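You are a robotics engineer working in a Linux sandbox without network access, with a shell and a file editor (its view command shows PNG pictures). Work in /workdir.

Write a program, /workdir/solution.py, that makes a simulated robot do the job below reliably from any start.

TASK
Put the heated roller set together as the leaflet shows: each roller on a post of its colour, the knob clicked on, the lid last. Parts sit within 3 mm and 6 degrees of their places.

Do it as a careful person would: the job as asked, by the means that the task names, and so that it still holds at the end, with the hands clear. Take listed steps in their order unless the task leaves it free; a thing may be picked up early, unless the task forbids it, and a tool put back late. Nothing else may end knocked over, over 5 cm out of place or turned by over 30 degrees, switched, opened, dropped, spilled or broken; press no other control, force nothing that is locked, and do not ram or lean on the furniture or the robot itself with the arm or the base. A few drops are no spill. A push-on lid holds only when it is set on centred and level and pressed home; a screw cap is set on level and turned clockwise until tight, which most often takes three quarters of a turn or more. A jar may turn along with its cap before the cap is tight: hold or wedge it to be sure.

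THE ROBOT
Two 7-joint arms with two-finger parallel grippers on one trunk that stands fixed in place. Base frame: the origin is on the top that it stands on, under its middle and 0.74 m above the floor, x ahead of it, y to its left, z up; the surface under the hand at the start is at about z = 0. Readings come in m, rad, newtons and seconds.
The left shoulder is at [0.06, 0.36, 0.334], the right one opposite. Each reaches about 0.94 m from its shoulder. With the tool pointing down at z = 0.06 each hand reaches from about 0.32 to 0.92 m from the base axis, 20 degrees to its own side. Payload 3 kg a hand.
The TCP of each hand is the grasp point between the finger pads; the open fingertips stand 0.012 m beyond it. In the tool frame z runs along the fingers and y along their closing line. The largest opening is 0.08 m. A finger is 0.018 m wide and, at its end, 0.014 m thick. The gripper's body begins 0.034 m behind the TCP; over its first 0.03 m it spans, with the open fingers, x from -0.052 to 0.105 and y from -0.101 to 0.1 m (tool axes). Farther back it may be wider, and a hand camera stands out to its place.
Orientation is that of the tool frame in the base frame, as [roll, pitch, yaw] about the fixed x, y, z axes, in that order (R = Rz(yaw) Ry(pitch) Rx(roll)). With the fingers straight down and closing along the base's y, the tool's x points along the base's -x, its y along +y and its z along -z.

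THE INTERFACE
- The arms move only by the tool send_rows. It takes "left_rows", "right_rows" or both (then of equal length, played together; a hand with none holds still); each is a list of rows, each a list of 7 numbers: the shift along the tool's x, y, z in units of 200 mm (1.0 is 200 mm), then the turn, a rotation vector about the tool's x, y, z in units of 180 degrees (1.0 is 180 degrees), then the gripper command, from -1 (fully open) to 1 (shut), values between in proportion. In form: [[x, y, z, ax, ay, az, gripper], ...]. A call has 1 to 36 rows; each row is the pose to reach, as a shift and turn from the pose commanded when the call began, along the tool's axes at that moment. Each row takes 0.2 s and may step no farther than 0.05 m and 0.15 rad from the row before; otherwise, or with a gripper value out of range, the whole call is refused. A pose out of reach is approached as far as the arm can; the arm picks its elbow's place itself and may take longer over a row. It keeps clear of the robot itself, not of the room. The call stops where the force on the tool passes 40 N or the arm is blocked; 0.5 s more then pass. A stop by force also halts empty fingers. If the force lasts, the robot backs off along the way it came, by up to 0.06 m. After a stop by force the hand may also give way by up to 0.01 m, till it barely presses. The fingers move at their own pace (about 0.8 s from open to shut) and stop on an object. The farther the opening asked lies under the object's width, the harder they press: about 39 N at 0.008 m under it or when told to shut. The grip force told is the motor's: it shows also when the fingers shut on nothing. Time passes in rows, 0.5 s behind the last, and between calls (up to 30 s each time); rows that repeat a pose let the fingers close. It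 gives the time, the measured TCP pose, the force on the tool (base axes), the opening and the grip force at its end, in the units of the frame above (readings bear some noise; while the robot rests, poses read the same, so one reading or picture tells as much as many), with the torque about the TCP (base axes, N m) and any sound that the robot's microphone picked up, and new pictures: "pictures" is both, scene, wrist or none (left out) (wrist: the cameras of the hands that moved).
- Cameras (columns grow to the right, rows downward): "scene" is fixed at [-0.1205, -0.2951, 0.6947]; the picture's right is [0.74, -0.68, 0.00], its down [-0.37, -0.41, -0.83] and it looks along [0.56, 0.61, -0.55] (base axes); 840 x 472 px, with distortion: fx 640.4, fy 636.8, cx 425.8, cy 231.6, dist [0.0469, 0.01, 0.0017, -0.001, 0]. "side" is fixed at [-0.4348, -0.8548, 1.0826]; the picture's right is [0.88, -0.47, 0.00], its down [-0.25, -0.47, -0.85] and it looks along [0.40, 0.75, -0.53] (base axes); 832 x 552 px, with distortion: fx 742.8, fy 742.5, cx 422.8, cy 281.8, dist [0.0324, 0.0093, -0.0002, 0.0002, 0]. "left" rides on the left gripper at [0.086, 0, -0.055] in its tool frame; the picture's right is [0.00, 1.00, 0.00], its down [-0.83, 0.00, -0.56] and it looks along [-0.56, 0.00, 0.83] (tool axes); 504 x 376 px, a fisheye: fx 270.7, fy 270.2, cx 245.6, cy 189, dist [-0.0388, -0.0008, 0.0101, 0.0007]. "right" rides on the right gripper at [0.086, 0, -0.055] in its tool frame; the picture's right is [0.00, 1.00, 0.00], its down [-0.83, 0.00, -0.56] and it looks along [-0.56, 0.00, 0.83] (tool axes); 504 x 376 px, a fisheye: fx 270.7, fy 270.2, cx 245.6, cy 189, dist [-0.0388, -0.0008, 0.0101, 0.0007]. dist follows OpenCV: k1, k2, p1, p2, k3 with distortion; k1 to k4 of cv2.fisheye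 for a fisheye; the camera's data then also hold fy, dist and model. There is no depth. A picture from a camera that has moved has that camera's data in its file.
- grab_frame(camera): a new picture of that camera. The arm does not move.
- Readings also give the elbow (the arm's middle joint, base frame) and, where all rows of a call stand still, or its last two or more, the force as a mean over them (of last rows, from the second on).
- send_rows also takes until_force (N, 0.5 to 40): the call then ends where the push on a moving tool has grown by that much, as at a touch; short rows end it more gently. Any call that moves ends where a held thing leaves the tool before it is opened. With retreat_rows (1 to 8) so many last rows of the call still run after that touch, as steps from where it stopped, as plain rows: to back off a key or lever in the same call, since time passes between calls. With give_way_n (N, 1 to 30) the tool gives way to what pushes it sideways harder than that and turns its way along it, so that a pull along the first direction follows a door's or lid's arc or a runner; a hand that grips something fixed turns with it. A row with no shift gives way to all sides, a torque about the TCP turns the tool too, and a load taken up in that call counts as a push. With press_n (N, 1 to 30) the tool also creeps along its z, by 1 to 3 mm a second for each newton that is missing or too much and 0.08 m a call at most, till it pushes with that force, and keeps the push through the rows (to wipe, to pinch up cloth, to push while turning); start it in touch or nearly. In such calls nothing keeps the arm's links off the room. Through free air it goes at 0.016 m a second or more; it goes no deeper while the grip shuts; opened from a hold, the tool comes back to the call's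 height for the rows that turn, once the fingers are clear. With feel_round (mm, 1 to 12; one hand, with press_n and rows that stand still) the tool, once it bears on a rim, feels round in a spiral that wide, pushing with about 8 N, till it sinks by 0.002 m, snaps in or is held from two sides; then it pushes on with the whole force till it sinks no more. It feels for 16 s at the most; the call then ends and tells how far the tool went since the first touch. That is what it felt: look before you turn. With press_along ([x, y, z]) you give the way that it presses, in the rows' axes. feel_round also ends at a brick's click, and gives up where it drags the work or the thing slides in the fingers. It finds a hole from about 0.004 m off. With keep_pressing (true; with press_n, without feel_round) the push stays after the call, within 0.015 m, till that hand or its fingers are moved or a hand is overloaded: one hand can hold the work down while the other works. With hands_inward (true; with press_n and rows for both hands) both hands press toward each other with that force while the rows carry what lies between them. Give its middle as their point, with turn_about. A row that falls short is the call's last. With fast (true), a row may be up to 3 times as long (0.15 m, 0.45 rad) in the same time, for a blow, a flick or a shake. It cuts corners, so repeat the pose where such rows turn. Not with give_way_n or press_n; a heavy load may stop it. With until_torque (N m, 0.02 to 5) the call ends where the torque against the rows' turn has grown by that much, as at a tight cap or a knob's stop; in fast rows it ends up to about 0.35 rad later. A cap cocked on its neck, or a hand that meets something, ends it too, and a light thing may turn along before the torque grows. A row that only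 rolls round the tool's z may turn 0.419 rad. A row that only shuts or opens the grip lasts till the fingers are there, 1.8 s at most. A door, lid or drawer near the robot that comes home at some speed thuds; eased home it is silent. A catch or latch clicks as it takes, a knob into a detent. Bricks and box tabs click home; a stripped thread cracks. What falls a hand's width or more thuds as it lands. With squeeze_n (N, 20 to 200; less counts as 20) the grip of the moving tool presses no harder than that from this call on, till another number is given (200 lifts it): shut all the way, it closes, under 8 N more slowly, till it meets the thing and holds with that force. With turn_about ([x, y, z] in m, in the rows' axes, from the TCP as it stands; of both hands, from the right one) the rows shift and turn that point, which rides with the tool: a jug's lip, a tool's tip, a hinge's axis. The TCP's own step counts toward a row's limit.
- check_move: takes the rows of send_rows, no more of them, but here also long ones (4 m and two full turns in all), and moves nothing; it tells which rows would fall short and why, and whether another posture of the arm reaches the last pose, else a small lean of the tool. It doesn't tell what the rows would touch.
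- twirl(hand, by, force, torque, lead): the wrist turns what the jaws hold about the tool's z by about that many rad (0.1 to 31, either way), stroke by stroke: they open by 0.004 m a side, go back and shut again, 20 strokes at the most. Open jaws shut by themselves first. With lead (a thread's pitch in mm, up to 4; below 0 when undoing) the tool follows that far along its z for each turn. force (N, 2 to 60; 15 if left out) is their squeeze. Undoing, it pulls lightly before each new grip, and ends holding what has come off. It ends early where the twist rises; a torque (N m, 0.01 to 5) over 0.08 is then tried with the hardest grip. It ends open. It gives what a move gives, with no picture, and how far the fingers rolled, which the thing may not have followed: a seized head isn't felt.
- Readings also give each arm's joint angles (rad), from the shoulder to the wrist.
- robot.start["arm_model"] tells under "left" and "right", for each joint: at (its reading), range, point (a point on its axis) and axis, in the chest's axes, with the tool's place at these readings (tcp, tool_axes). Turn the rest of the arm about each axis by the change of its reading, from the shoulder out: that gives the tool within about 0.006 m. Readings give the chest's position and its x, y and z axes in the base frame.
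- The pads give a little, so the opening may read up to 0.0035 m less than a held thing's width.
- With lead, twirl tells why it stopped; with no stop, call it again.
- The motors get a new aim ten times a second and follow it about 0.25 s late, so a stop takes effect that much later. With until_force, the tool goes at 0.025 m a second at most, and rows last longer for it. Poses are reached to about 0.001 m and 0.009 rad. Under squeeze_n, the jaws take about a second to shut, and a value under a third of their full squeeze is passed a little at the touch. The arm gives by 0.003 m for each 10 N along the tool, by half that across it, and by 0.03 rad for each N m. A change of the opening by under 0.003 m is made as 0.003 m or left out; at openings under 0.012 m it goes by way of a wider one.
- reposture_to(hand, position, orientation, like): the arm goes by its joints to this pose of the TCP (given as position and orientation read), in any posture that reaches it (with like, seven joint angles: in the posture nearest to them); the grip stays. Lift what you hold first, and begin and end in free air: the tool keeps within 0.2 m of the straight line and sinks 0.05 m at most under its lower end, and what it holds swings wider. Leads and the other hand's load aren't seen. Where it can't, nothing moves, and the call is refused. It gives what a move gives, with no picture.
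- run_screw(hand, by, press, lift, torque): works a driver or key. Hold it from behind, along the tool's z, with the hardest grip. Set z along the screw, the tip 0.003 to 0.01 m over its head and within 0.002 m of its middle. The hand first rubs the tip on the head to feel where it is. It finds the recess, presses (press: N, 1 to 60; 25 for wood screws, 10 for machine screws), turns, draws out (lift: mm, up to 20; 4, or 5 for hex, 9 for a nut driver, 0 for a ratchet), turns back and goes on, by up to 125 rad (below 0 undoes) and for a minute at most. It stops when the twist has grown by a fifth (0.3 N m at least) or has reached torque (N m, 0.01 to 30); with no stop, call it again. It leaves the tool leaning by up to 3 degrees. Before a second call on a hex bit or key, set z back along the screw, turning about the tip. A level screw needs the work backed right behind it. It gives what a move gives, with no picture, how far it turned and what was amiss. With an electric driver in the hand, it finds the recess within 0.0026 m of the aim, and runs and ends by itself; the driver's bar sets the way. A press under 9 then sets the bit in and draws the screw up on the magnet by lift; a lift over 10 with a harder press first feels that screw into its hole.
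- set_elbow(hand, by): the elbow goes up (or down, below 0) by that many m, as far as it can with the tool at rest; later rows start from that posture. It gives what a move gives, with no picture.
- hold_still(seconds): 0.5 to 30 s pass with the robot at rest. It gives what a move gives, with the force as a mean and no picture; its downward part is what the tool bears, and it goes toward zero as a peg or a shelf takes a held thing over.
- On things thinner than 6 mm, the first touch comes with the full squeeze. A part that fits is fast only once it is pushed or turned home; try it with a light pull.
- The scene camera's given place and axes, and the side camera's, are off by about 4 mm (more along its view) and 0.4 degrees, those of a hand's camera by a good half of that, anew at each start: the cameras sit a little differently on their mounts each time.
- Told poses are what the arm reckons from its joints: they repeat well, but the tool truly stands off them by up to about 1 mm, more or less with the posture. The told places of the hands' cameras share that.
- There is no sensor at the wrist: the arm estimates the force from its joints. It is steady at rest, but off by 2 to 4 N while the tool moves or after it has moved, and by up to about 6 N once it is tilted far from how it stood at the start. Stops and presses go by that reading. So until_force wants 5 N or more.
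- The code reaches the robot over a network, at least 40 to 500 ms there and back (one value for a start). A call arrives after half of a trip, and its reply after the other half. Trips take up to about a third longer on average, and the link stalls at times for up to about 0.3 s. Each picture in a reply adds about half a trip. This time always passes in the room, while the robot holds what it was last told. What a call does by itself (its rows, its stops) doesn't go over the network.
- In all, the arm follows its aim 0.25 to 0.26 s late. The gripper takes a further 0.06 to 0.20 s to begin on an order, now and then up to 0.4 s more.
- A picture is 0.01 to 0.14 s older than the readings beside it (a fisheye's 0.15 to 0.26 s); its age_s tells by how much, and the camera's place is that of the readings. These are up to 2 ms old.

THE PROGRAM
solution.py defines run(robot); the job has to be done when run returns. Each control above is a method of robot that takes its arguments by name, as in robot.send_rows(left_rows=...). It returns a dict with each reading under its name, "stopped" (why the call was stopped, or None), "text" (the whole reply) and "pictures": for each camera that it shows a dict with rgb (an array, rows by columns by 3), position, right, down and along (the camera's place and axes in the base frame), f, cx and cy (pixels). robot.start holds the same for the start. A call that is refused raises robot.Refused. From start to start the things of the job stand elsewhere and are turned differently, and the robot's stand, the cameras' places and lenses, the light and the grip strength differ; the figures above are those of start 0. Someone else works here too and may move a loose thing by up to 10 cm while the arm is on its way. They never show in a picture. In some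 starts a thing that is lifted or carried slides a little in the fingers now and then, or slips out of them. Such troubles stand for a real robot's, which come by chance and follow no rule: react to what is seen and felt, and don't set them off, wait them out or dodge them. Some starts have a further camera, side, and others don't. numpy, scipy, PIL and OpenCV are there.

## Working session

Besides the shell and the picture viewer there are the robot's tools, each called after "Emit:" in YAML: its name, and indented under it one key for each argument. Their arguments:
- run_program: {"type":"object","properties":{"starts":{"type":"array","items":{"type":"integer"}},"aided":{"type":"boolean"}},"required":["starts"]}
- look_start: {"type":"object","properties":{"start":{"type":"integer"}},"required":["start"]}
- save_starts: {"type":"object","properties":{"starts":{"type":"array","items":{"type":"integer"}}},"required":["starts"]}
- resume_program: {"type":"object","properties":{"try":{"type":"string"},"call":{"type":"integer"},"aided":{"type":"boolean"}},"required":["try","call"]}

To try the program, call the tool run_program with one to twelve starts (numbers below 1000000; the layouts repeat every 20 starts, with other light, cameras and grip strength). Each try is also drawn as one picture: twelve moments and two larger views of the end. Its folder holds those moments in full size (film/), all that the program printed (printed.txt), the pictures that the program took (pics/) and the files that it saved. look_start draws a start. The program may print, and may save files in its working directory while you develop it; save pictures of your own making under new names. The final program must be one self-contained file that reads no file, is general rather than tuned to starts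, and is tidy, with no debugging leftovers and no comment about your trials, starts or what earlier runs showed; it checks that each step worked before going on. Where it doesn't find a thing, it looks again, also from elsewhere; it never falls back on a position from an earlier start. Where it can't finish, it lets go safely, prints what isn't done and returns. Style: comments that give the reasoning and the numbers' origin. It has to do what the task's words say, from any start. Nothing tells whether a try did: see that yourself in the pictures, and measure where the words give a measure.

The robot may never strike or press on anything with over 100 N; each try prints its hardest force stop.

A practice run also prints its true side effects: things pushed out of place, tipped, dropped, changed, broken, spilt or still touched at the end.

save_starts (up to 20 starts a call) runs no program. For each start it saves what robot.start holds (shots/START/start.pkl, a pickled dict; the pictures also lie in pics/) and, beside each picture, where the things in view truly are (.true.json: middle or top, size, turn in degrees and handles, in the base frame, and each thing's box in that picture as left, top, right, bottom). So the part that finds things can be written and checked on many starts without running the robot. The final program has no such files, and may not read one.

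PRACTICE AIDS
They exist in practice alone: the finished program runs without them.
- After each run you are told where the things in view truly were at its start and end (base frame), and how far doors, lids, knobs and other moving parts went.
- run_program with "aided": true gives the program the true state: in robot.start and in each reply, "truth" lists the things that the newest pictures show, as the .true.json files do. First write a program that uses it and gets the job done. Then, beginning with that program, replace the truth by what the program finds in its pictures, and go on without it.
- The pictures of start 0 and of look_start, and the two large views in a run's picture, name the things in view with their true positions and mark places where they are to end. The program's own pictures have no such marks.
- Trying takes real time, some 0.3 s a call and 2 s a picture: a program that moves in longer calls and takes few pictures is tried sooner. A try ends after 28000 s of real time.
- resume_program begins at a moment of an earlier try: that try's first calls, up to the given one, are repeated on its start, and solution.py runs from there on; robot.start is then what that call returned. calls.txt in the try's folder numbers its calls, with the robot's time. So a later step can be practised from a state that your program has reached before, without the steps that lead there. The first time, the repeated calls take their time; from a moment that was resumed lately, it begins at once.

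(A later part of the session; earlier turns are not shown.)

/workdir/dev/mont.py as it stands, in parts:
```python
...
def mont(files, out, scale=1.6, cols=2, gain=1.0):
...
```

```bash
cd /workdir; cat solution.py; echo ------; cat dev/cam.py; echo ------; cat dev/geo.py; echo -----; cat dev/kin.py
```

```text
import numpy as np, cv2, pickle, time
from scipy.spatial.transform import Rotation as Rot

def Rdown(yaw_deg=0.0, lean_deg=0.0, side_deg=0.0):
    """yaw 0: camera toward the robot, looking along +x. lean>0: camera looks more steeply down."""
    return Rot.from_euler('z', yaw_deg, degrees=True).as_matrix() @ np.diag([-1., 1., -1.]) @ Rot.from_euler('y', lean_deg, degrees=True).as_matrix() @ Rot.from_euler('x', side_deg, degrees=True).as_matrix()

class Arm:
    def __init__(s, robot, hand='left'):
        s.robot, s.hand = robot, hand
        s.last = robot.start
        s.p = np.array(s.last[hand+'_position'], float)
        s.R = Rot.from_euler('xyz', s.last[hand+'_orientation']).as_matrix()
        s.g = -1.0
    def meas(s):
        return np.array(s.last[s.hand+'_position'], float), Rot.from_euler('xyz', s.last[s.hand+'_orientation']).as_matrix()
    def sync(s):
        s.p, s.R = s.meas()
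    def rows(s, p, R, g, step=0.045, astep=0.14, hold=0):
        d = s.R.T @ (np.asarray(p) - s.p)
        rv = Rot.from_matrix(s.R.T @ R).as_rotvec()
        n = int(max(1, np.ceil(np.linalg.norm(d)/step), np.ceil(np.linalg.norm(rv)/astep)))
        rows = [list(d*k/n/0.2) + list(rv*k/n/np.pi) + [g] for k in range(1, n+1)]
        return rows + [rows[-1]]*hold
    def go(s, p, R=None, g=None, step=0.045, hold=0, **kw):
        R = s.R if R is None else R
        g = s.g if g is None else g
        rows = s.rows(p, R, g, step, hold=hold)
        s.last = s.robot.send_rows(**{s.hand+'_rows': [[float(x) for x in r] for r in rows]}, **kw)
        s.g = g
        s.p, s.R = np.array(p, float), R
        mp, mR = s.meas()
        print('go', np.round(p,4), 'err', np.round((mp-s.p)*1000,1), np.round(Rot.from_matrix(mR@s.R.T).as_rotvec(degrees=True),2), 'F', s.last[s.hand+'_contact_force'], 'w', s.last[s.hand+'_width'], 'q', s.last[s.hand+'_joint angles'], s.last['stopped'])
        if s.last['stopped']: print(s.last['text']); s.sync()
        return s.last
    def check(s, p, R):
        d = s.R.T @ (np.asarray(p) - s.p)
        rv = Rot.from_matrix(s.R.T @ R).as_rotvec()
        return s.robot.check_move(**{s.hand+'_rows': [[float(x) for x in list(d/0.2)+list(rv/np.pi)+[s.g]]]})

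def G(w): return float(np.clip(1-2*w/0.08,-1,1))
def reach(p,R):
    z=R[:,2]; v=np.array([.06,.36,.334])-(p-0.207*z); ax=v@z
    return np.hypot(ax,np.linalg.norm(v-ax*z)-0.088)
def run(robot):
    a = Arm(robot); b = Arm(robot, 'right')
    b.go([0.45,-0.25,0.30], Rdown())
    def go(*x,**k):
        r=a.go(*x,**k)
        if np.linalg.norm(a.meas()[0]-a.p)>0.002:
            print('SHORT', r['text'].split('chest axes')[1]); a.sync()
        if 'heard' in r['text']: print('HEARD',r['text'].split('heard')[1])
        return r
    def near(r,name,p):
        T=[t for t in r.get('truth',[]) if t['name'].startswith(name)]
        if not T: print('no truth', r.get('truth')); return None
        return min(T,key=lambda t:np.linalg.norm(np.array(t['centre'])-p))
    if a.p[1]>0.7: go([0.36,0.62,0.30], Rdown())
    go([0.40,0.42,0.25], Rdown())
    jobs=[('large',.036,.465,45,[(.441,.32),(.441,.182),(.297,.251),(.225,.182)]),('medium',.030,.422,38,[(.369,.251),(.441,.251),(.297,.182)]),('small',.024,.384,0,[(.369,.32),(.369,.182),(.297,.32)])]
    for name,w,px,yaw2,L in jobs:
        for k,xy in enumerate(L):
            print('=====',name,xy)
            p=np.array([*xy,0.069]); zc=0.19
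            for it in range(3):
                az=np.degrees(np.arctan2(p[1]-.36,p[0]-.06))
                for lean in range(0,45,5):
                    R=Rdown(az,lean)
                    if min(reach(p+[0,0,h],R) for h in (0,.04,.08,.12))>0.222: break
                if it==0: go([a.p[0],a.p[1],zc]); go([p[0],p[1],zc],R,G(w+0.012))
                r=go([p[0],p[1],0.11],R,hold=1,pictures='wrist')
                t=near(r,name,p-[0,0,.026]); d=np.array(t['centre'])-p; p[:2]=t['centre'][:2]
                if np.linalg.norm(d[:2])<0.002: break
                print('EVENT moved',name,xy,t['centre'],t['tilt'])
            go(p,step=0.015); r=go(p,g=1.0)
            print('lean',lean,'width',r['left_width'],r['left_grasp_force'])
            q=np.array([px,0.588-0.047*k,0.109])
            def held(r,tag):
                t=near(r,name,a.meas()[0]-[0,0,.026]); d=(np.array(t['centre'])-a.meas()[0]+[0,0,.026])*1000
                print('EVENT' if np.abs(d).max()>2.5 or t['tilt']>2 else 'held',tag,name,xy,np.round(d,1),t['tilt'],r['left_width'])
                return np.abs(d).max()<15
            if not held(go([p[0],p[1],zc],step=0.03,pictures='wrist'),'lift'): go(a.p,g=-1); continue
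            go([q[0],q[1],zc],Rdown(yaw2,lean),step=0.03)
            if not held(go(q+[0,0,.058],step=0.02,hold=1,pictures='wrist'),'hover'): go(a.p,g=-1); continue
            if k==0:
                for it in range(3):
                    go(a.p+(q+[0,0,.058]-a.meas()[0])); print('   servo',np.round((a.meas()[0]-q-[0,0,.058])*1000,1))
            go([a.p[0],a.p[1],q[2]-0.004],step=0.005,until_force=8); print('stop z',a.meas()[0][2]); a.sync()
            go(a.p,g=G(w+0.004))
            r=go(a.p+[0,0,0.04],step=0.02,pictures='wrist')
            t=near(r,name,q-[0,0,.026]); print('placed',name,t['centre'],t['tilt'])
------
import numpy as np, cv2, json, pickle
class Cam:
    def __init__(s, d):
        s.d=d
        s.rgb=d.get('rgb')
        s.p=np.array(d['position'],float)
        M=np.array([d['right'],d['down'],d['along']],float).T
        u,_,vt=np.linalg.svd(M); s.R=u@vt
        s.f=np.array([d['f'],d.get('fy',d['f'])]); s.c=np.array([d['cx'],d['cy']],float)
        s.k=np.array(d['dist'],float); s.fish=d['model']=='fisheye'
    def proj(s,P):
        q=(np.asarray(P,float)-s.p)@s.R
        if s.fish:
            r=np.hypot(q[...,0],q[...,1]); t=np.arctan2(r,q[...,2]); t2=t*t
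            td=t*(1+t2*(s.k[0]+t2*(s.k[1]+t2*(s.k[2]+t2*s.k[3]))))
            return q[...,:2]*(td/np.maximum(r,1e-12))[...,None]*s.f+s.c
        x=q[...,0]/q[...,2]; y=q[...,1]/q[...,2]; r2=x*x+y*y; k=s.k
        g=1+r2*(k[0]+r2*(k[1]+r2*k[4]))
        return np.stack([x*g+2*k[2]*x*y+k[3]*(r2+2*x*x), y*g+k[2]*(r2+2*y*y)+2*k[3]*x*y],-1)*s.f+s.c
    def ray(s,uv):
        m=(np.asarray(uv,float)-s.c)/s.f
        if s.fish:
            td=np.maximum(np.linalg.norm(m,axis=-1),1e-12); t=td.copy()
            for _ in range(12):
                t2=t*t; t=td/(1+t2*(s.k[0]+t2*(s.k[1]+t2*(s.k[2]+t2*s.k[3]))))
            q=np.concatenate([m*(np.sin(t)/td)[...,None],np.cos(t)[...,None]],-1)
        else:
            u=cv2.undistortPoints(m.reshape(-1,1,2),np.eye(3),s.k).reshape(m.shape)
            q=np.concatenate([u,np.ones(m.shape[:-1]+(1,))],-1); q/=np.linalg.norm(q,axis=-1,keepdims=True)
        return q@s.R.T
    def onz(s,uv,z):
        r=s.ray(uv); return s.p+r*((z-s.p[2])/r[...,2])[...,None]
def load(path):
    d=json.load(open(path[:-4]+'.json')); d['rgb']=cv2.imread(path)[...,::-1].copy(); return Cam(d)
def tri(obs):
    A=np.zeros((3,3)); b=np.zeros(3)
    for c,uv in obs:
        r=c.ray(uv); M=np.eye(3)-np.outer(r,r); A+=M; b+=M@c.p
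    P=np.linalg.solve(A,b)
    return P,[np.round(c.proj(P)-uv,1).tolist() for c,uv in obs]
def topview(c,z,x0,x1,y0,y1,res=0.00025,grid=0.01,gain=1.3):
    """picture: up=+x, left=+y"""
    xs=x1-res*np.arange(round((x1-x0)/res)); ys=y1-res*np.arange(round((y1-y0)/res))
    X,Y=np.meshgrid(xs,ys,indexing='ij'); uv=c.proj(np.stack([X,Y,np.full_like(X,z)],-1)).astype(np.float32)
    im=cv2.remap(c.rgb[...,::-1].copy(),uv[...,0],uv[...,1],cv2.INTER_CUBIC)
    im=np.clip(im*float(gain),0,255).astype(np.uint8)
    if grid:
        for x in np.arange(np.ceil(x0/grid-1e-6)*grid,x1,grid):
            r=int(round((x1-x)/res)); cv2.putText(im,'%d'%round(x*1000),(0,r+4),0,0.4,(0,255,255),1)
            for y in np.arange(np.ceil(y0/grid-1e-6)*grid,y1,grid):
                cv2.circle(im,(int(round((y1-y)/res)),r),1,(0,255,255),-1)
        for y in np.arange(np.ceil(y0/grid-1e-6)*grid,y1,grid):
            cv2.putText(im,'%d'%round(y*1000),(int((y1-y)/res)-12,10),0,0.4,(0,255,255),1)
    return im
------
# offline geometry measurement: parametric curves fitted to edges over many views
import sys; sys.path.insert(0,'/workdir/dev')
from cam import *
from scipy.spatial.transform import Rotation as Rot
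from scipy.optimize import least_squares
import copy
W=dict(purple=(0,-1,1),teal=(-1,1,0),orange=(.7,0,-.7),white=(.33,.33,.33),red=(1,-1,0),dark=(-.33,-.33,-.33),pink=(1,-2,1),clip=(.4,-1,0))
def moved(c,m):
    d=copy.copy(c); d.p=c.p+c.R@m[:3]; d.R=c.R@Rot.from_rotvec(m[3:]).as_matrix(); return d
def edges(c,uv,n,w,L,thr=0.2):
    o=np.arange(-L-3,L+3.01,0.5); q=(uv[:,None]+o[None,:,None]*n[:,None]).astype(np.float32)
    pr=cv2.remap(c.rgb.astype(np.float32),q[...,0],q[...,1],cv2.INTER_LINEAR)
    f=np.log(pr+6)@np.array(w,float)
    k=np.arange(6,len(o)-6); con=(f[:,k-4]+f[:,k-3]+f[:,k-2]-f[:,k+2]-f[:,k+3]-f[:,k+4])/3
    j=np.argmax(con*np.exp(-(o[k]/(1.5*L))**2),1); i=np.arange(len(uv)); cc=con[i,j]; j=k[j]
    win=pr[i[:,None],j[:,None]+np.arange(-5,6)]; a=win[:,:2].mean(1); b=win[:,-2:].mean(1)
    t=np.clip(((win-b[:,None])*(a-b)[:,None]).sum(-1)/(((a-b)**2).sum(-1)[:,None]+1e-6),-.1,1.1)
    d=o[j]-2.75+t.sum(1)*0.5
    ok=(cc>thr)&(uv[:,0]>8)&(uv[:,0]<c.rgb.shape[1]-8)&(uv[:,1]>8)&(uv[:,1]<c.rgb.shape[0]-8)
    if c.fish: ok&=~((uv[:,1]>250)&(np.abs(uv[:,0]-246)>85))&(uv[:,1]<345)
    return d,ok
def circle(c,r,n=40):
    t=np.linspace(0,2*np.pi,n,endpoint=False); N=np.c_[np.cos(t),np.sin(t),0*t]; return np.array(c)+r*N,np.c_[-N[:,1],N[:,0],0*t],N
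def line(a,b,N,n=40):
    a,b=np.array(a,float),np.array(b,float); t=np.linspace(0.04,0.96,n)[:,None]; return a+t*(b-a),np.tile((b-a)/np.linalg.norm(b-a),(n,1)),np.tile(np.array(N,float),(n,1))
def fit(cams,model,g0,free,mount=None,fitmount=True,Ls=(6,4,3,2,2),prior=None,verbose=True):
    g=dict(g0); m=np.zeros(6) if mount is None else np.array(mount)
    for L in Ls:
        obs=[]
        for ci,c0 in enumerate(cams):
            c=moved(c0,m)
            for k,(P,T,N,col,cond) in enumerate(model(g)):
                if cond is not None and not cond(c.p): continue
                uv=c.proj(P); t=c.proj(P+T*1e-4)-uv; n=np.c_[-t[:,1],t[:,0]]; n/=np.linalg.norm(n,axis=1)[:,None]
                n*=np.sign(((c.proj(P+N*1e-4)-uv)*n).sum(1))[:,None]
                d,ok=edges(c,uv,n,W[col],L); ok&=np.linalg.norm(P-c.p,axis=1)<0.4
                if ok.any(): obs.append((ci,k,ok,(uv+d[:,None]*n)[ok],n[ok]))
        def res(x,split=False):
            gg=dict(g); gg.update(zip(free,x[:len(free)]/1000)); mm=x[len(free):]/1000 if fitmount else m
            M=model(gg); cs=[moved(c,mm) for c in cams]
            r=[((cs[ci].proj(M[k][0][ok])-e)*n).sum(1) for ci,k,ok,e,n in obs]
            if split: return r
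            if prior: r.append(np.array(prior(gg,mm)))
            return np.concatenate(r)
        x0=np.r_[[g[k] for k in free],m if fitmount else []]*1000
        s=least_squares(res,x0,loss='cauchy',f_scale=0.5,max_nfev=8)
        g.update(zip(free,s.x[:len(free)]/1000))
        if fitmount: m=s.x[len(free):]/1000
    r=res(s.x,True)
    if verbose:
        print({k:round(float(g[k])*1000,2) for k in free}); print('mount',np.round(m*1000,2),'median res',np.median(np.abs(np.concatenate(r))),len(np.concatenate(r)))
    return g,m,obs,r
def draw(c,model,g,m,s=3):
    c=moved(c,m); im=cv2.resize(c.rgb[...,::-1],None,fx=s,fy=s,interpolation=cv2.INTER_CUBIC); im=np.clip(im*1.4,0,255).astype(np.uint8)
    for P,T,N,col,cond in model(g):
        for u in (c.proj(P)+.5)*s-.5: cv2.circle(im,(int(round(u[0])),int(round(u[1]))),1,(0,255,0),-1)
    return im
def cams6():
    D='/workdir/runs/004_start6/pics/%03d_left.png'
    C={n:load(D%n) for n in (1,2,3,5,6,7,9,10,11,13,14,15,17,18,19,21,22,24,25,27,28)}
    D='/workdir/runs/003_start6/pics/%03d_left.png'
    C.update({100+n:load(D%n) for n in (32,33,34,36,37,38,40,41)}); return C
-----
import numpy as np, pickle
from scipy.spatial.transform import Rotation as Rot
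def rod(a,t):
    K=np.array([[0,-a[2],a[1]],[a[2],0,-a[0]],[-a[1],a[0],0]]); return np.eye(3)+np.sin(t)*K+(1-np.cos(t))*K@K
class Kin:
    def __init__(s,start,hand):
        m=start['arm_model'][hand]; c=np.array(start['chest position']); A=np.array(start['chest axes']).T
        s.q0=np.array(m['at']); s.lo,s.hi=np.array(m['range']).T
        s.pts=np.array(m['point'])@A.T+c; s.ax=np.array(m['axis'])@A.T; s.ax/=np.linalg.norm(s.ax,axis=1)[:,None]
        s.tcp=A@np.array(m['tcp'])+c; s.R0=Rot.from_matrix(A@np.array(m['tool_axes']).T).as_matrix()
    def fk(s,q):
        R=np.eye(3); t=np.zeros(3); P=[];X=[]
        for i in range(7):
            P.append(R@s.pts[i]+t); X.append(R@s.ax[i])
            Ri=rod(s.ax[i],q[i]-s.q0[i]); t=t+R@(s.pts[i]-Ri@s.pts[i]); R=R@Ri
        return R@s.tcp+t,R@s.R0,np.array(P),np.array(X)
    def ik(s,p,R,q,margin=0.03,it=80):
        q=np.array(q,float); lo,hi=s.lo+margin,s.hi-margin
        for _ in range(it):
            pc,Rc,P,X=s.fk(q)
            e=np.r_[p-pc,0.3*Rot.from_matrix(R@Rc.T).as_rotvec()]
            if np.linalg.norm(e)<2e-4: return q
            J=np.vstack([np.cross(X,pc-P).T,0.3*X.T]); free=np.ones(7,bool)
            for _ in range(3):
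                Jf=J*free; dq=Jf.T@np.linalg.solve(Jf@Jf.T+1e-4*np.eye(6),e)
                bad=((q>=hi)&(dq>0))|((q<=lo)&(dq<0))
                if not bad.any(): break
                free&=~bad
            dq*=min(1,0.3/max(np.abs(dq).max(),1e-9)); q=np.clip(q+dq,lo,hi)
        return None
```

```bash
cd /workdir; grep -n -B6 -A6 'EVENT lift' runs/007_start3/printed.txt | cut -c1-420; echo; grep -n -i -A3 'force on\|stopped' runs/007_start0/printed.txt | cut -c1-400 | head -30; head -8 runs/007_start0/printed.txt | cut -c1-330; grep -n -B4 -A2 'EVENT hover' runs/007_start6/printed.txt | cut -c1-300
```

```text
269-right_joint angles: [0.401, -0.396, -0.122, 2.571, -0.058, 0.967, 0.321]
270-right_elbow: [0.021, -0.387, 0.6571]
271-left joints allow a turn about the tool's z of: [4.363, -2.793]
272-chest position: [-0.0, -0.0, 0.3342]
273-chest axes: [[1.0, -0.0002, 0.0001], [0.0002, 1.0, 0.0], [-0.0001, 0.0, 1.0]]
274-stopped in row 5 (left hand): the held thing left the tool; the commanded pose is now the measured one
275:EVENT lift medium (0.297, 0.182) [   2.     0.  -106.5] 0 0.0
276-go [0.296  0.182  0.1755] err [-0.2  0.   0. ] [ 0.03  0.05 -0.  ] F [-0.4, 0.3, -1.1] w 0.0795 q [0.293, -0.485, 0.431, 2.967, 0.297, 0.733, -0.209] None
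277-===== small (0.369, 0.32)
278-go [0.296 0.182 0.19 ] err [-0.6  0.2 -0.4] [-0.06  0.12  0.01] F [-1.5, -1.0, -2.2] w 0.0795 q [0.3, -0.538, 0.417, 2.958, 0.295, 0.794, -0.211] None
279-go [0.369 0.32  0.19 ] err [-0.8  0.7 -0.3] [-0.09  0.01 -0.05] F [-0.9, -1.6, -0.4] w 0.0358 q [-0.066, -0.501, 0.241, 2.976, 0.19, 0.663, -0.134] None
280-go [0.369 0.32  0.11 ] err [-0.3 -0.5  0.6] [ 0.01 -0.12 -0.05] F [0.0, 0.3, 1.1] w 0.0358 q [-0.101, -0.169, 0.281, 3.0, 0.157, 0.307, -0.103] None
281-go [0.369 0.32  0.069] err [-0.2  0.2  0.2] [ 0.01 -0.12 -0.05] F [0.3, 1.6, 0.8] w 0.0358 q [-0.171, 0.037, 0.276, 2.981, -0.079, 0.124, 0.054] None

22:go [0.4651 0.5879 0.105 ] err [-0.5  0.3  3.7] [-0.15 -0.15  0.13] F [-0.3, 0.1, 2.4] w 0.0352 q [-1.424, 0.297, 0.843, 2.499, -0.476, 0.489, 0.613] stopped in row 13 (left hand): the force on the tool changed by as much as was asked; the commanded pose now lies on the row's line, as far along as the tool got
23-clock: 32.5
24-left_position: [0.4646, 0.5882, 0.1087]
25-left_orientation: [-3.138, 0.0, -2.354]
--
43:stopped in row 13 (left hand): the force on the tool changed by as much as was asked; the commanded pose now lies on the row's line, as far along as the tool got
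44-stop z 0.1087
45-go [0.4646 0.5882 0.1087] err [-0.1 -0.1  0. ] [0. 0. 0.] F [-0.4, -0.2, 2.3] w 0.0403 q [-1.424, 0.297, 0.843, 2.501, -0.476, 0.487, 0.613] None
46-go [0.4646 0.5882 0.1487] err [0.1 0.2 0.1] [0.   0.   0.06] F [-0.4, -0.3, -0.2] w 0.0403 q [-1.543, 0.155, 1.0, 2.513, -0.243, 0.555, 0.447] None
--
60:go [0.465 0.541 0.105] err [-0.1 -0.5  3. ] [-0.02  0.31 -0.39] F [-2.9, -0.5, 5.0] w 0.035 q [-1.398, 0.255, 0.906, 2.566, -0.468, 0.464, 0.695] stopped in row 13 (left hand): the force on the tool changed by as much as was asked; the commanded pose now lies on the row's line, as far along as the tool got
61-clock: 55.9
62-left_position: [0.4649, 0.5405, 0.108]
63-left_orientation: [3.138, -0.004, -2.363]
--
81:stopped in row 13 (left hand): the force on the tool changed by as much as was asked; the commanded pose now lies on the row's line, as far along as the tool got
82-stop z 0.108
83-go [0.4649 0.5405 0.108 ] err [0.  0.1 0. ] [0.   0.   0.46] F [-1.3, -0.4, 2.7] w 0.04 q [-1.395, 0.255, 0.902, 2.566, -0.466, 0.463, 0.702] None
84-go [0.4649 0.5405 0.148 ] err [0.2 0.8 0. ] [ 0.08 -0.08  0.46] F [0.6, -1.0, -0.8] w 0.04 q [-1.548, 0.08, 1.108, 2.583, -0.145, 0.531, 0.473] None
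--
100:go [0.465 0.494 0.105] err [-0.5 -0.6  4. ] [ 0.08 -0.08 -0.06] F [-2.0, -0.4, 2.4] w 0.0348 q [-1.272, 0.288, 0.887, 2.471, -0.178, 0.745, 0.553] stopped in row 13 (left hand): the force on the tool changed by as much as was asked; the commanded pose now lies on the row's line, as far along as the tool got
101-clock: 78.9
102-left_position: [0.4645, 0.4934, 0.109]
103-left_orientation: [3.138, -0.267, -2.356]
--
121:stopped in row 13 (left hand): the force on the tool changed by as much as was asked; the commanded pose now lies on the row's line, as far along as the tool got
122-stop z 0.109
123-go [0.4645 0.4934 0.109 ] err [ 0.  -0.1  0. ] [0. 0. 0.] F [-1.9, -0.4, 1.7] w 0.0398 q [-1.272, 0.288, 0.887, 2.471, -0.178, 0.745, 0.553] None
124-go [0.4645 0.4934 0.149 ] err [-0.6 -0.4  0. ] [0. 0. 0.] F [-0.8, 0.2, -0.5] w 0.0398 q [-1.337, 0.138, 0.976, 2.471, -0.009, 0.836, 0.44] None
--
go [ 0.45 -0.25  0.3 ] err [ 0.1  0.1 -0.9] [ 0.09 -0.11 -0.09] F [0.9, 1.3, 0.9] w 0.08 q [0.368, -0.396, -0.091, 2.573, -0.04, 0.962, 0.309] None
go [0.36 0.62 0.3 ] err [-1.2  0.2 -0.2] [-0.02 -0.    0.02] F [-0.8, -0.5, 0.0] w 0.08 q [-1.185, -0.471, 0.454, 2.592, 0.239, 0.993, -0.908] None
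go [0.4  0.42 0.25] err [-0.1  0.5 -0.7] [-0.02 -0.    0.02] F [-1.3, 1.0, 0.3] w 0.08 q [-0.88, -0.672, 0.742, 2.787, 0.539, 0.958, -0.588] None
===== large (0.441, 0.32)
go [0.4  0.42 0.19] err [-0.4  0.7 -0.5] [-0.02  0.11  0.02] F [-0.1, 0.6, 1.5] w 0.08 q [-0.925, -0.504, 0.855, 2.848, 0.578, 0.73, -0.588] None
go [0.441 0.32  0.19 ] err [-0.1 -0.2 -0.3] [0.39 0.08 0.17] F [-0.7, 1.2, 0.6] w 0.048 q [-0.864, -0.438, 1.052, 2.731, 0.576, 0.726, -0.408] None
go [0.441 0.32  0.11 ] err [-0.2  0.8 -0.3] [ 0.2  -0.02 -0.23] F [-1.2, 0.8, 1.8] w 0.048 q [-1.288, 0.054, 1.354, 2.779, -0.162, 0.354, 0.112] None
go [0.441 0.32  0.069] err [ 0.1  0.7 -0.4] [ 0.2  -0.02 -0.23] F [-1.6, -0.3, 1.9] w 0.048 q [-0.862, 0.267, 0.808, 2.721, -0.707, 0.304, 0.504] None
217-go [0.441 0.251 0.19 ] err [-0.7  0.2 -0.1] [-0.28 -0.04  0.06] F [-1.3, -1.3, 0.7] w 0.0283 q [0.054, -0.213, 0.236, 2.724, 0.093, 0.625, -0.068] None
218-held lift medium (0.441, 0.251) [ 0.7 -0.2  0.1] 1 0.0283
219-go [0.422 0.541 0.19 ] err [-0.3  0.6 -1.3] [-0.02 -0.01  0.02] F [-0.6, -0.4, 0.9] w 0.0281 q [-0.396, -0.178, -0.073, 2.695, -0.021, 0.625, 0.213] None
220-go [0.422 0.541 0.167] err [-1.3  0.2 -1. ] [-0.14  0.03  0.02] F [-0.5, -0.4, 1.5] w 0.0281 q [-0.393, -0.117, -0.077, 2.709, -0.014, 0.55, 0.208] None
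221:EVENT hover medium (0.441, 0.251) [ 0.3  0.8 -4. ] 1 0.0281
222-go [0.422 0.541 0.105] err [0.2 0.4 7.9] [-0.07 -0.06  0.02] F [-1.0, -1.1, 0.7] w 0.0281 q [-0.384, 0.049, -0.077, 2.712, 0.016, 0.38, 0.187] stopped in row 13 (left hand): the force on the tool changed by as much as was asked; the commanded pose now lies on the row's line, as far along as the 
223-clock: 126.5
```

View /workdir/start0/pics/000_scene.png

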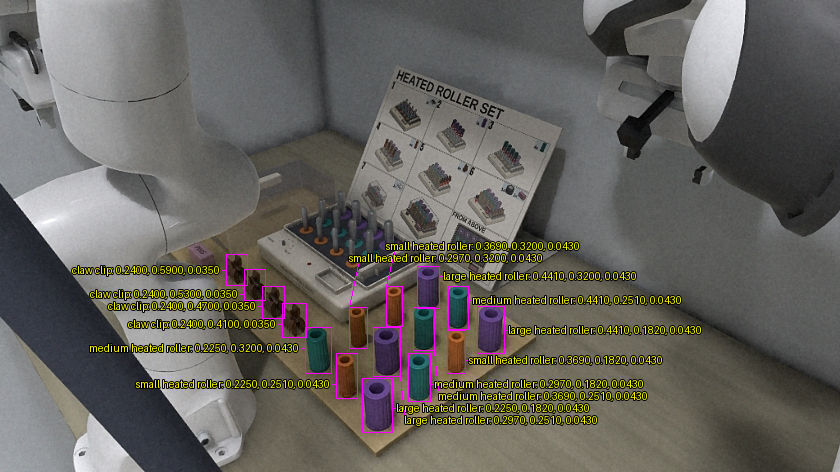

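View /workdir/runs/007_start0/film.png

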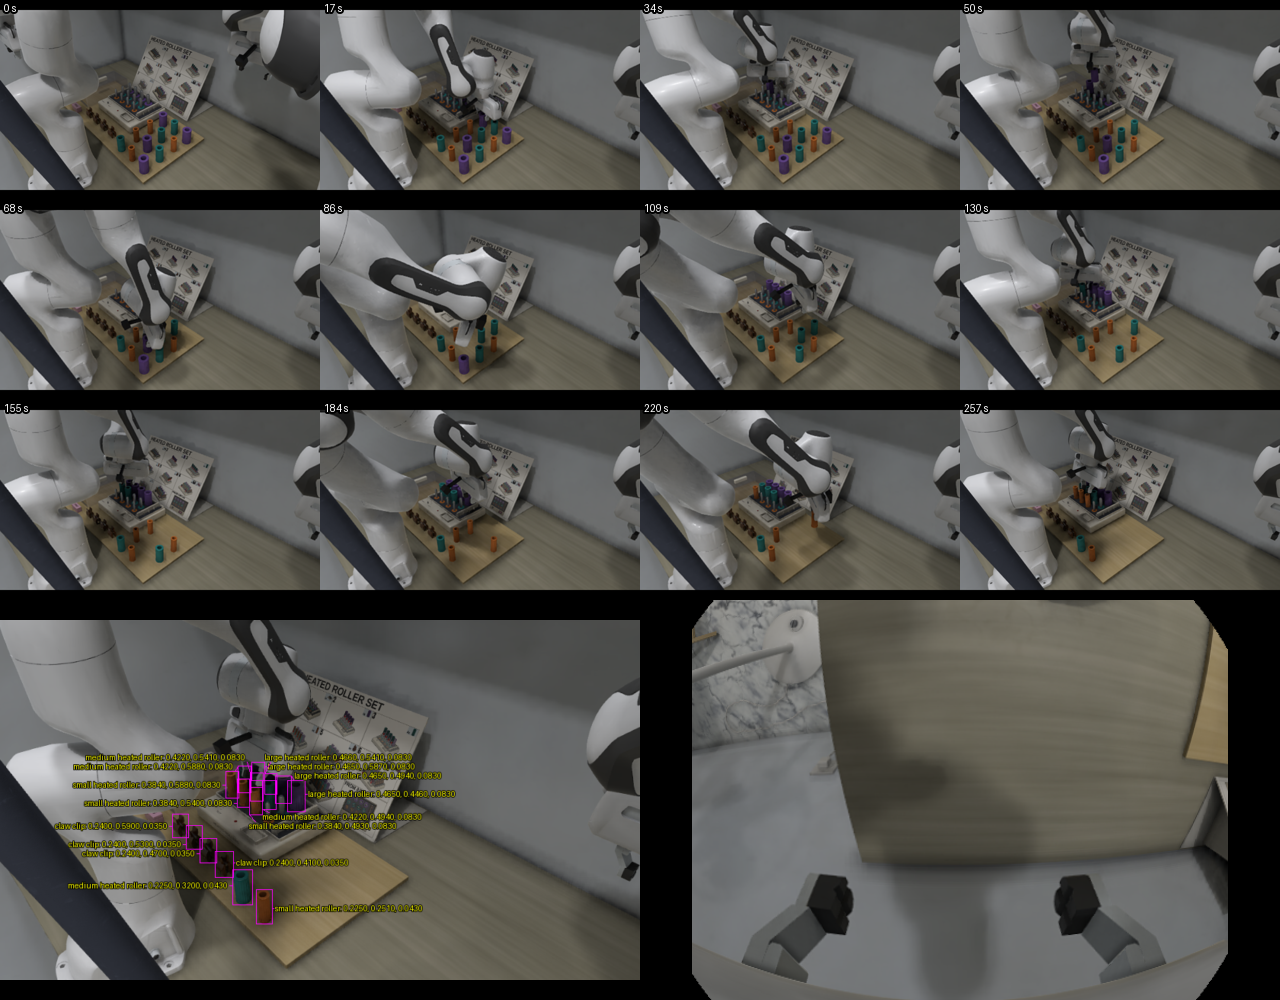

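```bash
cd /workdir; grep -n '^go' runs/007_start3/printed.txt | awk -F: '$1>235 && $1<276' | cut -c1-330; echo; grep -n 'passed\|40 N\|blocked\|exceed' runs/007_start0/printed.txt | cut -c1-420 | head; ls runs/007_start0; cat runs/007_start0/calls.txt | head -12; grep -o 'stopped in.*' runs/007_start0/printed.txt | cut -c1-90 | sed 's/row [0-9]*//' | sort | uniq -c; grep -n 'SHORT' -A1 runs/007_start0/printed.txt | head
```

```text
243:go [0.4213 0.5407 0.1087] err [0. 0. 0.] [0. 0. 0.] F [-1.1, 1.3, -0.4] w 0.0342 q [-0.538, 0.061, 0.072, 2.714, -0.012, 0.367, 0.211] None
244:go [0.4213 0.5407 0.1487] err [-0.4 -0.3  0.7] [0. 0. 0.] F [-0.7, 1.5, -2.0] w 0.0342 q [-0.532, -0.07, 0.07, 2.716, 0.01, 0.494, 0.195] None
247:go [0.4213 0.5407 0.19  ] err [ 0.1 -0.2 -0.4] [0. 0. 0.] F [0.1, 1.0, -2.1] w 0.0342 q [-0.527, -0.182, 0.066, 2.698, 0.019, 0.625, 0.188] None
248:go [0.297 0.182 0.19 ] err [-1.2  1.  -0.5] [ 0.46 -0.01 -0.34] F [-0.1, 1.2, -0.2] w 0.0423 q [0.307, -0.532, 0.405, 2.955, 0.276, 0.796, -0.201] None
249:go [0.297 0.182 0.11 ] err [-0.8  0.2  0.7] [ 0.2   0.12 -0.2 ] F [-0.5, 1.9, 0.6] w 0.0423 q [0.246, -0.206, 0.471, 2.988, 0.227, 0.438, -0.154] None
250:go [0.297 0.182 0.069] err [-0.6  0.3  0.3] [ 0.2   0.12 -0.2 ] F [-1.4, -0.6, -0.1] w 0.0423 q [0.145, 0.007, 0.494, 2.976, -0.026, 0.251, 0.017] None
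251:go [0.297 0.182 0.069] err [-0.8  0.2  0.3] [ 0.2   0.12 -0.2 ] F [-1.5, -0.7, -0.3] w 0.0294 q [0.145, 0.007, 0.494, 2.976, -0.023, 0.25, 0.016] None
253:go [0.297 0.182 0.19 ] err [ -1.    0.  -14.5] [ 0.03 -0.11 -0.2 ] F [0.1, 1.2, -1.7] w 0.0 q [0.293, -0.487, 0.431, 2.969, 0.298, 0.731, -0.209] stopped in row 5 (left hand): the held thing left the tool; the commanded pose is now the measured one

182:go [0.4224 0.5884 0.105 ] err [-0.4 -0.8  3.9] [-0.07 -0.06 -0.21] F [-0.7, -1.0, 3.5] w 0.0283 q [-1.339, 0.152, 0.73, 2.634, -0.255, 0.405, 0.281] stopped in row 13 (left hand): the force on the tool passed its limit at 40 N (the readings are from after the stop); the commanded pose is now the measured one
203:stops so far: 1, the hardest at 40 N
204:stopped in row 13 (left hand): the force on the tool passed its limit at 40 N (the readings are from after the stop); the commanded pose is now the measured one
242:stops so far: 1, the hardest at 40 N
281:stops so far: 1, the hardest at 40 N
326:stops so far: 1, the hardest at 40 N
365:stops so far: 1, the hardest at 40 N
404:stops so far: 1, the hardest at 40 N
calls.txt
film
film.png
pics
printed.txt
solution.py
1 2.5 s send_rows
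2 5.8 s send_rows
3 8.7 s send_rows
4 10.1 s send_rows
5 11.6 s send_rows
6 13.7 s send_rows
7 15.4 s send_rows
8 17.0 s send_rows
9 19.1 s send_rows
10 22.8 s send_rows
11 25.1 s send_rows
12 26.6 s send_rows
     18 stopped in  (left hand): the force on the tool changed by as much as was asked; the 
      2 stopped in  (left hand): the force on the tool passed its limit at 40 N (the reading
89:SHORT : [[1.0, 0.0, 0.0], [0.0, 1.0, 0.0], [0.0, 0.0, 1.0]]
90-go [0.297 0.251 0.11 ] err [-0.4  0.3 -0.2] [0.14 0.39 0.32] F [-1.4, -0.3, 1.7] w 0.048 q [-0.569, -0.442, 1.203, 2.946, 0.658, 0.773, -0.456] None
--
97:SHORT : [[1.0, 0.0001, 0.0], [-0.0001, 1.0, 0.0], [0.0, 0.0, 1.0]]
98-go [0.465 0.494 0.167] err [-0.8 -0.2  0.3] [ 0.08 -0.08 -0.06] F [-0.9, -0.3, 1.1] w 0.0348 q [-1.318, 0.065, 0.962, 2.461, 0.07, 0.888, 0.382] None
```

```bash
cd /workdir; grep -n '^go' runs/007_start0/printed.txt | python3 -c "
import sys,re
for l in sys.stdin:
    m=re.search(r'F \[([^\]]*)\]',l); f=[float(x) for x in m.group(1).split(',')]
    e=[float(x) for x in re.search(r'err \[([^\]]*)\]',l).group(1).split()]
    if max(map(abs,f))>5 or max(map(abs,e))>2: print(l[:260])
"; grep -n -B3 -A3 SHORT runs/007_start0/printed.txt | cut -c1-260 | head -40
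```

```text
22:go [0.4651 0.5879 0.105 ] err [-0.5  0.3  3.7] [-0.15 -0.15  0.13] F [-0.3, 0.1, 2.4] w 0.0352 q [-1.424, 0.297, 0.843, 2.499, -0.476, 0.489, 0.613] stopped in row 13 (left hand): the force on the tool changed by as much as was asked; the commanded pose now
60:go [0.465 0.541 0.105] err [-0.1 -0.5  3. ] [-0.02  0.31 -0.39] F [-2.9, -0.5, 5.0] w 0.035 q [-1.398, 0.255, 0.906, 2.566, -0.468, 0.464, 0.695] stopped in row 13 (left hand): the force on the tool changed by as much as was asked; the commanded pose now li
96:go [0.465 0.494 0.19 ] err [ 0.1  0.9 -2.1] [-0.15  0.43  0.01] F [-2.1, -2.3, 0.2] w 0.0348 q [-1.33, -0.005, 0.972, 2.445, 0.136, 0.951, 0.335] None

100:go [0.465 0.494 0.105] err [-0.5 -0.6  4. ] [ 0.08 -0.08 -0.06] F [-2.0, -0.4, 2.4] w 0.0348 q [-1.272, 0.288, 0.887, 2.471, -0.178, 0.745, 0.553] stopped in row 13 (left hand): the force on the tool changed by as much as was asked; the commanded pose now 
138:go [0.465 0.447 0.105] err [1.  0.5 4.4] [-0.1   0.06  0.14] F [-0.4, -0.5, 1.0] w 0.0348 q [-1.208, 0.297, 0.908, 2.466, -0.091, 0.803, 0.576] stopped in row 13 (left hand): the force on the tool changed by as much as was asked; the commanded pose now lie
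182:go [0.4224 0.5884 0.105 ] err [-0.4 -0.8  3.9] [-0.07 -0.06 -0.21] F [-0.7, -1.0, 3.5] w 0.0283 q [-1.339, 0.152, 0.73, 2.634, -0.255, 0.405, 0.281] stopped in row 13 (left hand): the force on the tool passed its limit at 40 N (the readings are from after 
221:go [0.422 0.541 0.105] err [0.3 0.1 3.1] [ 0.1  -0.07 -0.09] F [-1.0, -0.1, 1.6] w 0.0288 q [-1.438, 0.112, 0.925, 2.707, -0.243, 0.375, 0.37] stopped in row 13 (left hand): the force on the tool changed by as much as was asked; the commanded pose now lies
260:go [0.422 0.494 0.105] err [ 0.2 -0.1  4.1] [0.21 0.07 0.  ] F [0.5, 0.9, 1.9] w 0.0293 q [-1.316, 0.061, 0.935, 2.717, -0.061, 0.471, 0.34] stopped in row 13 (left hand): the force on the tool changed by as much as was asked; the commanded pose now lies o
305:go [0.3841 0.5876 0.105 ] err [-0.2  0.6  4.5] [-0.21 -0.11 -0.09] F [0.8, 0.2, 2.2] w 0.023 q [-0.948, 0.044, 0.325, 2.738, -0.026, 0.363, -0.6] stopped in row 13 (left hand): the force on the tool changed by as much as was asked; the commanded pose now l
344:go [0.384 0.541 0.105] err [ 0.7 -0.3  3.3] [0.09 0.17 0.32] F [-0.4, -0.2, 2.4] w 0.0238 q [-1.054, -0.01, 0.55, 2.815, 0.009, 0.339, -0.506] stopped in row 13 (left hand): the force on the tool changed by as much as was asked; the commanded pose now lies
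383:go [0.384 0.494 0.105] err [-1.  -0.1  4.1] [-0.09 -0.18 -0.06] F [0.5, -0.3, 2.6] w 0.0232 q [-1.047, 0.056, 0.682, 2.662, -0.22, 0.775, -0.178] stopped in row 13 (left hand): the force on the tool changed by as much as was asked; the commanded pose now l
86-===== large (0.297, 0.251)
87-go [0.4649 0.5405 0.19  ] err [-0.1  0.3 -0.6] [-0.   -0.16  0.46] F [-1.0, -1.3, -1.2] w 0.04 q [-1.489, -0.147, 1.089, 2.567, 0.211, 0.656, 0.213] None
88-go [0.297 0.251 0.19 ] err [ 1.1 -0.8 -1.7] [ 0.32 -0.45  0.19] F [-0.9, 0.5, 0.7] w 0.048 q [-0.379, -0.759, 0.941, 2.909, 0.621, 1.131, -0.485] None
89:SHORT : [[1.0, 0.0, 0.0], [0.0, 1.0, 0.0], [0.0, 0.0, 1.0]]
90-go [0.297 0.251 0.11 ] err [-0.4  0.3 -0.2] [0.14 0.39 0.32] F [-1.4, -0.3, 1.7] w 0.048 q [-0.569, -0.442, 1.203, 2.946, 0.658, 0.773, -0.456] None
91-go [0.297 0.251 0.069] err [-1.  -0.1 -0.3] [0.2  0.36 0.19] F [-0.5, 1.0, 1.6] w 0.048 q [-0.951, -0.192, 1.538, 2.953, 0.475, 0.518, -0.318] None
92-go [0.297 0.251 0.069] err [-1.  -0.1 -0.3] [0.15 0.26 0.19] F [-0.4, 1.0, 2.1] w 0.0348 q [-0.949, -0.192, 1.536, 2.953, 0.476, 0.517, -0.319] None
--
94-go [0.297 0.251 0.19 ] err [-0.6 -0.4  0.5] [0.04 0.31 0.22] F [0.2, -1.3, -0.6] w 0.0348 q [-0.382, -0.763, 0.934, 2.904, 0.618, 1.152, -0.489] None
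95-held lift large (0.297, 0.251) [ 0.6 -0.6  0.5] 1 0.0348
96-go [0.465 0.494 0.19 ] err [ 0.1  0.9 -2.1] [-0.15  0.43  0.01] F [-2.1, -2.3, 0.2] w 0.0348 q [-1.33, -0.005, 0.972, 2.445, 0.136, 0.951, 0.335] None
97:SHORT : [[1.0, 0.0001, 0.0], [-0.0001, 1.0, 0.0], [0.0, 0.0, 1.0]]
98-go [0.465 0.494 0.167] err [-0.8 -0.2  0.3] [ 0.08 -0.08 -0.06] F [-0.9, -0.3, 1.1] w 0.0348 q [-1.318, 0.065, 0.962, 2.461, 0.07, 0.888, 0.382] None
99-held hover large (0.297, 0.251) [0.8 0.2 0.7] 1 0.0348
100-go [0.465 0.494 0.105] err [-0.5 -0.6  4. ] [ 0.08 -0.08 -0.06] F [-2.0, -0.4, 2.4] w 0.0348 q [-1.272, 0.288, 0.887, 2.471, -0.178, 0.745, 0.553] stopped in row 13 (left hand): the force on the tool changed by as much as was asked; the commanded pose now 
```

```bash
cd /workdir; ls runs/003_start6/pics | grep left.png | tr '\n' ' '; echo; ls runs/004_start6/pics | grep left.png | tr '\n' ' '; echo; ls runs/006_start6/pics | grep png | tr '\n' ' '; cat dev/mont.py; ls tmp | head -80; tail -3 runs/007_start6/calls.txt
```

```text
000_left.png 001_left.png 032_left.png 033_left.png 034_left.png 036_left.png 037_left.png 038_left.png 040_left.png 041_left.png 
000_left.png 001_left.png 002_left.png 003_left.png 005_left.png 006_left.png 007_left.png 009_left.png 010_left.png 011_left.png 013_left.png 014_left.png 015_left.png 017_left.png 018_left.png 019_left.png 021_left.png 022_left.png 024_left.png 025_left.png 027_left.png 028_left.png 
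000_left.png 000_right.png 000_scene.png 000_side.png 006_left.png 008_left.png 012_left.png 013_left.png 016_left.png 020_left.png 022_left.png 026_left.png 028_left.png 031_left.png 034_left.png 037_left.png 041_left.png 042_left.png 043_left.png 046_left.png 050_left.png 053_left.png 057_left.png 058_left.png 061_left.png 065_left.png 067_left.png 071_left.png 072_left.png 075_left.png 076_left.png import sys, cv2, numpy as np
def mont(files, out, scale=1.6, cols=2, gain=1.0):
    ims=[]
    for f in files:
        im=cv2.imread(f) if isinstance(f,str) else f
        im=cv2.resize(im,None,fx=scale,fy=scale,interpolation=cv2.INTER_CUBIC)
        im=np.clip(im.astype(float)*gain,0,255).astype(np.uint8)
        if isinstance(f,str): cv2.putText(im,f.split('/')[-1][:-4],(5,18),0,0.6,(0,255,255),1)
        ims.append(im)
    H=max(i.shape[0] for i in ims); W=max(i.shape[1] for i in ims)
    ims=[cv2.copyMakeBorder(i,0,H-i.shape[0],0,W-i.shape[1],0) for i in ims]
    while len(ims)%cols: ims.append(np.zeros_like(ims[0]))
    cv2.imwrite(out,np.vstack([np.hstack(ims[i:i+cols]) for i in range(0,len(ims),cols)]))
if __name__=='__main__':
    mont(sys.argv[5:], sys.argv[1], float(sys.argv[2]), int(sys.argv[3]), float(sys.argv[4]))
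a.png
b.png
c.png
m0.png
m12.png
m16.png
m4.png
m6.npy
m8.png
t1.py
t10.py
t11.py
t2.py
t3.py
t4.py
t5.py
t6.py
t7.py
t8.py
t9.py
z0.png
119 206.7 s send_rows
120 207.8 s send_rows
121 208.9 s send_rows
```

```bash
cd /workdir; python3 dev/mont.py tmp/a.png 0.75 4 1.4 $(for n in 001 003 005 007 009 011 013 015 017 019 021 024; do echo runs/004_start6/pics/${n}_left.png; done)
```

```text
(no output)
```

View /workdir/tmp/a.png

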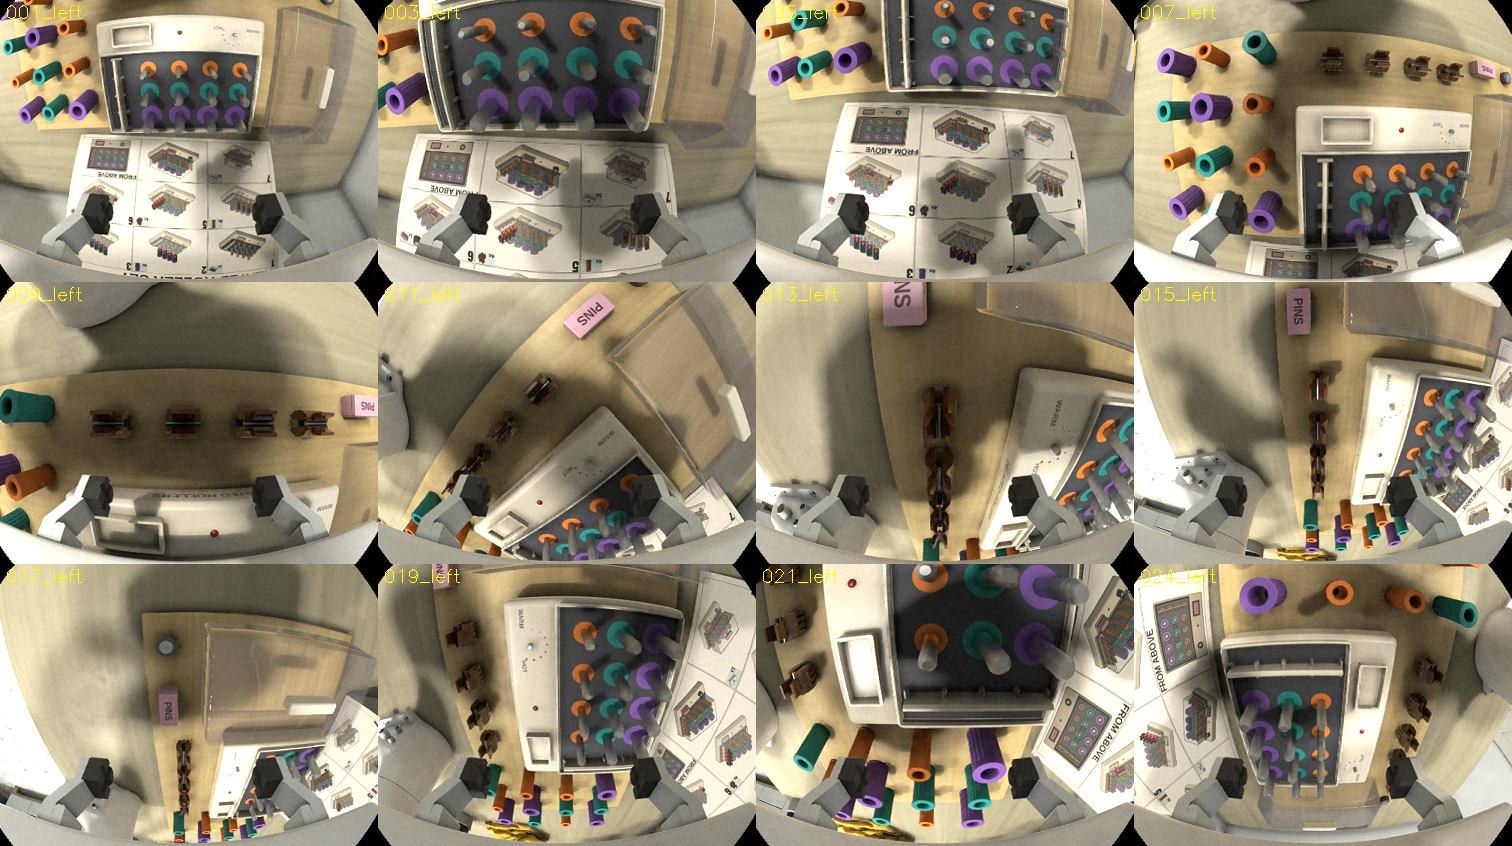

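```bash
cd /workdir; cat > tmp/t.py <<'E'
import cv2,numpy as np,sys
sys.path.insert(0,'dev'); from mont import mont
def crop(f,x,y,w,h,s,g,flip=False):
    im=cv2.imread(f)[y:y+h,x:x+w]
    if flip: im=im[::-1,::-1]
    return np.clip(cv2.resize(im,None,fx=s,fy=s,interpolation=cv2.INTER_CUBIC)*float(g),0,255).astype(np.uint8)
D='runs/004_start6/pics/%03d_left.png'
mont([crop(D%13,170,110,140,120,4,2.5),crop(D%9,100,130,200,120,4,2.5)[:,:760],crop(D%3,40,170,280,150,2.7,1.3,True),crop(D%11,100,100,180,120,4,2.3)],'tmp/a.png',1,2)
E
python3 tmp/t.py
```

```text
(no output)
```

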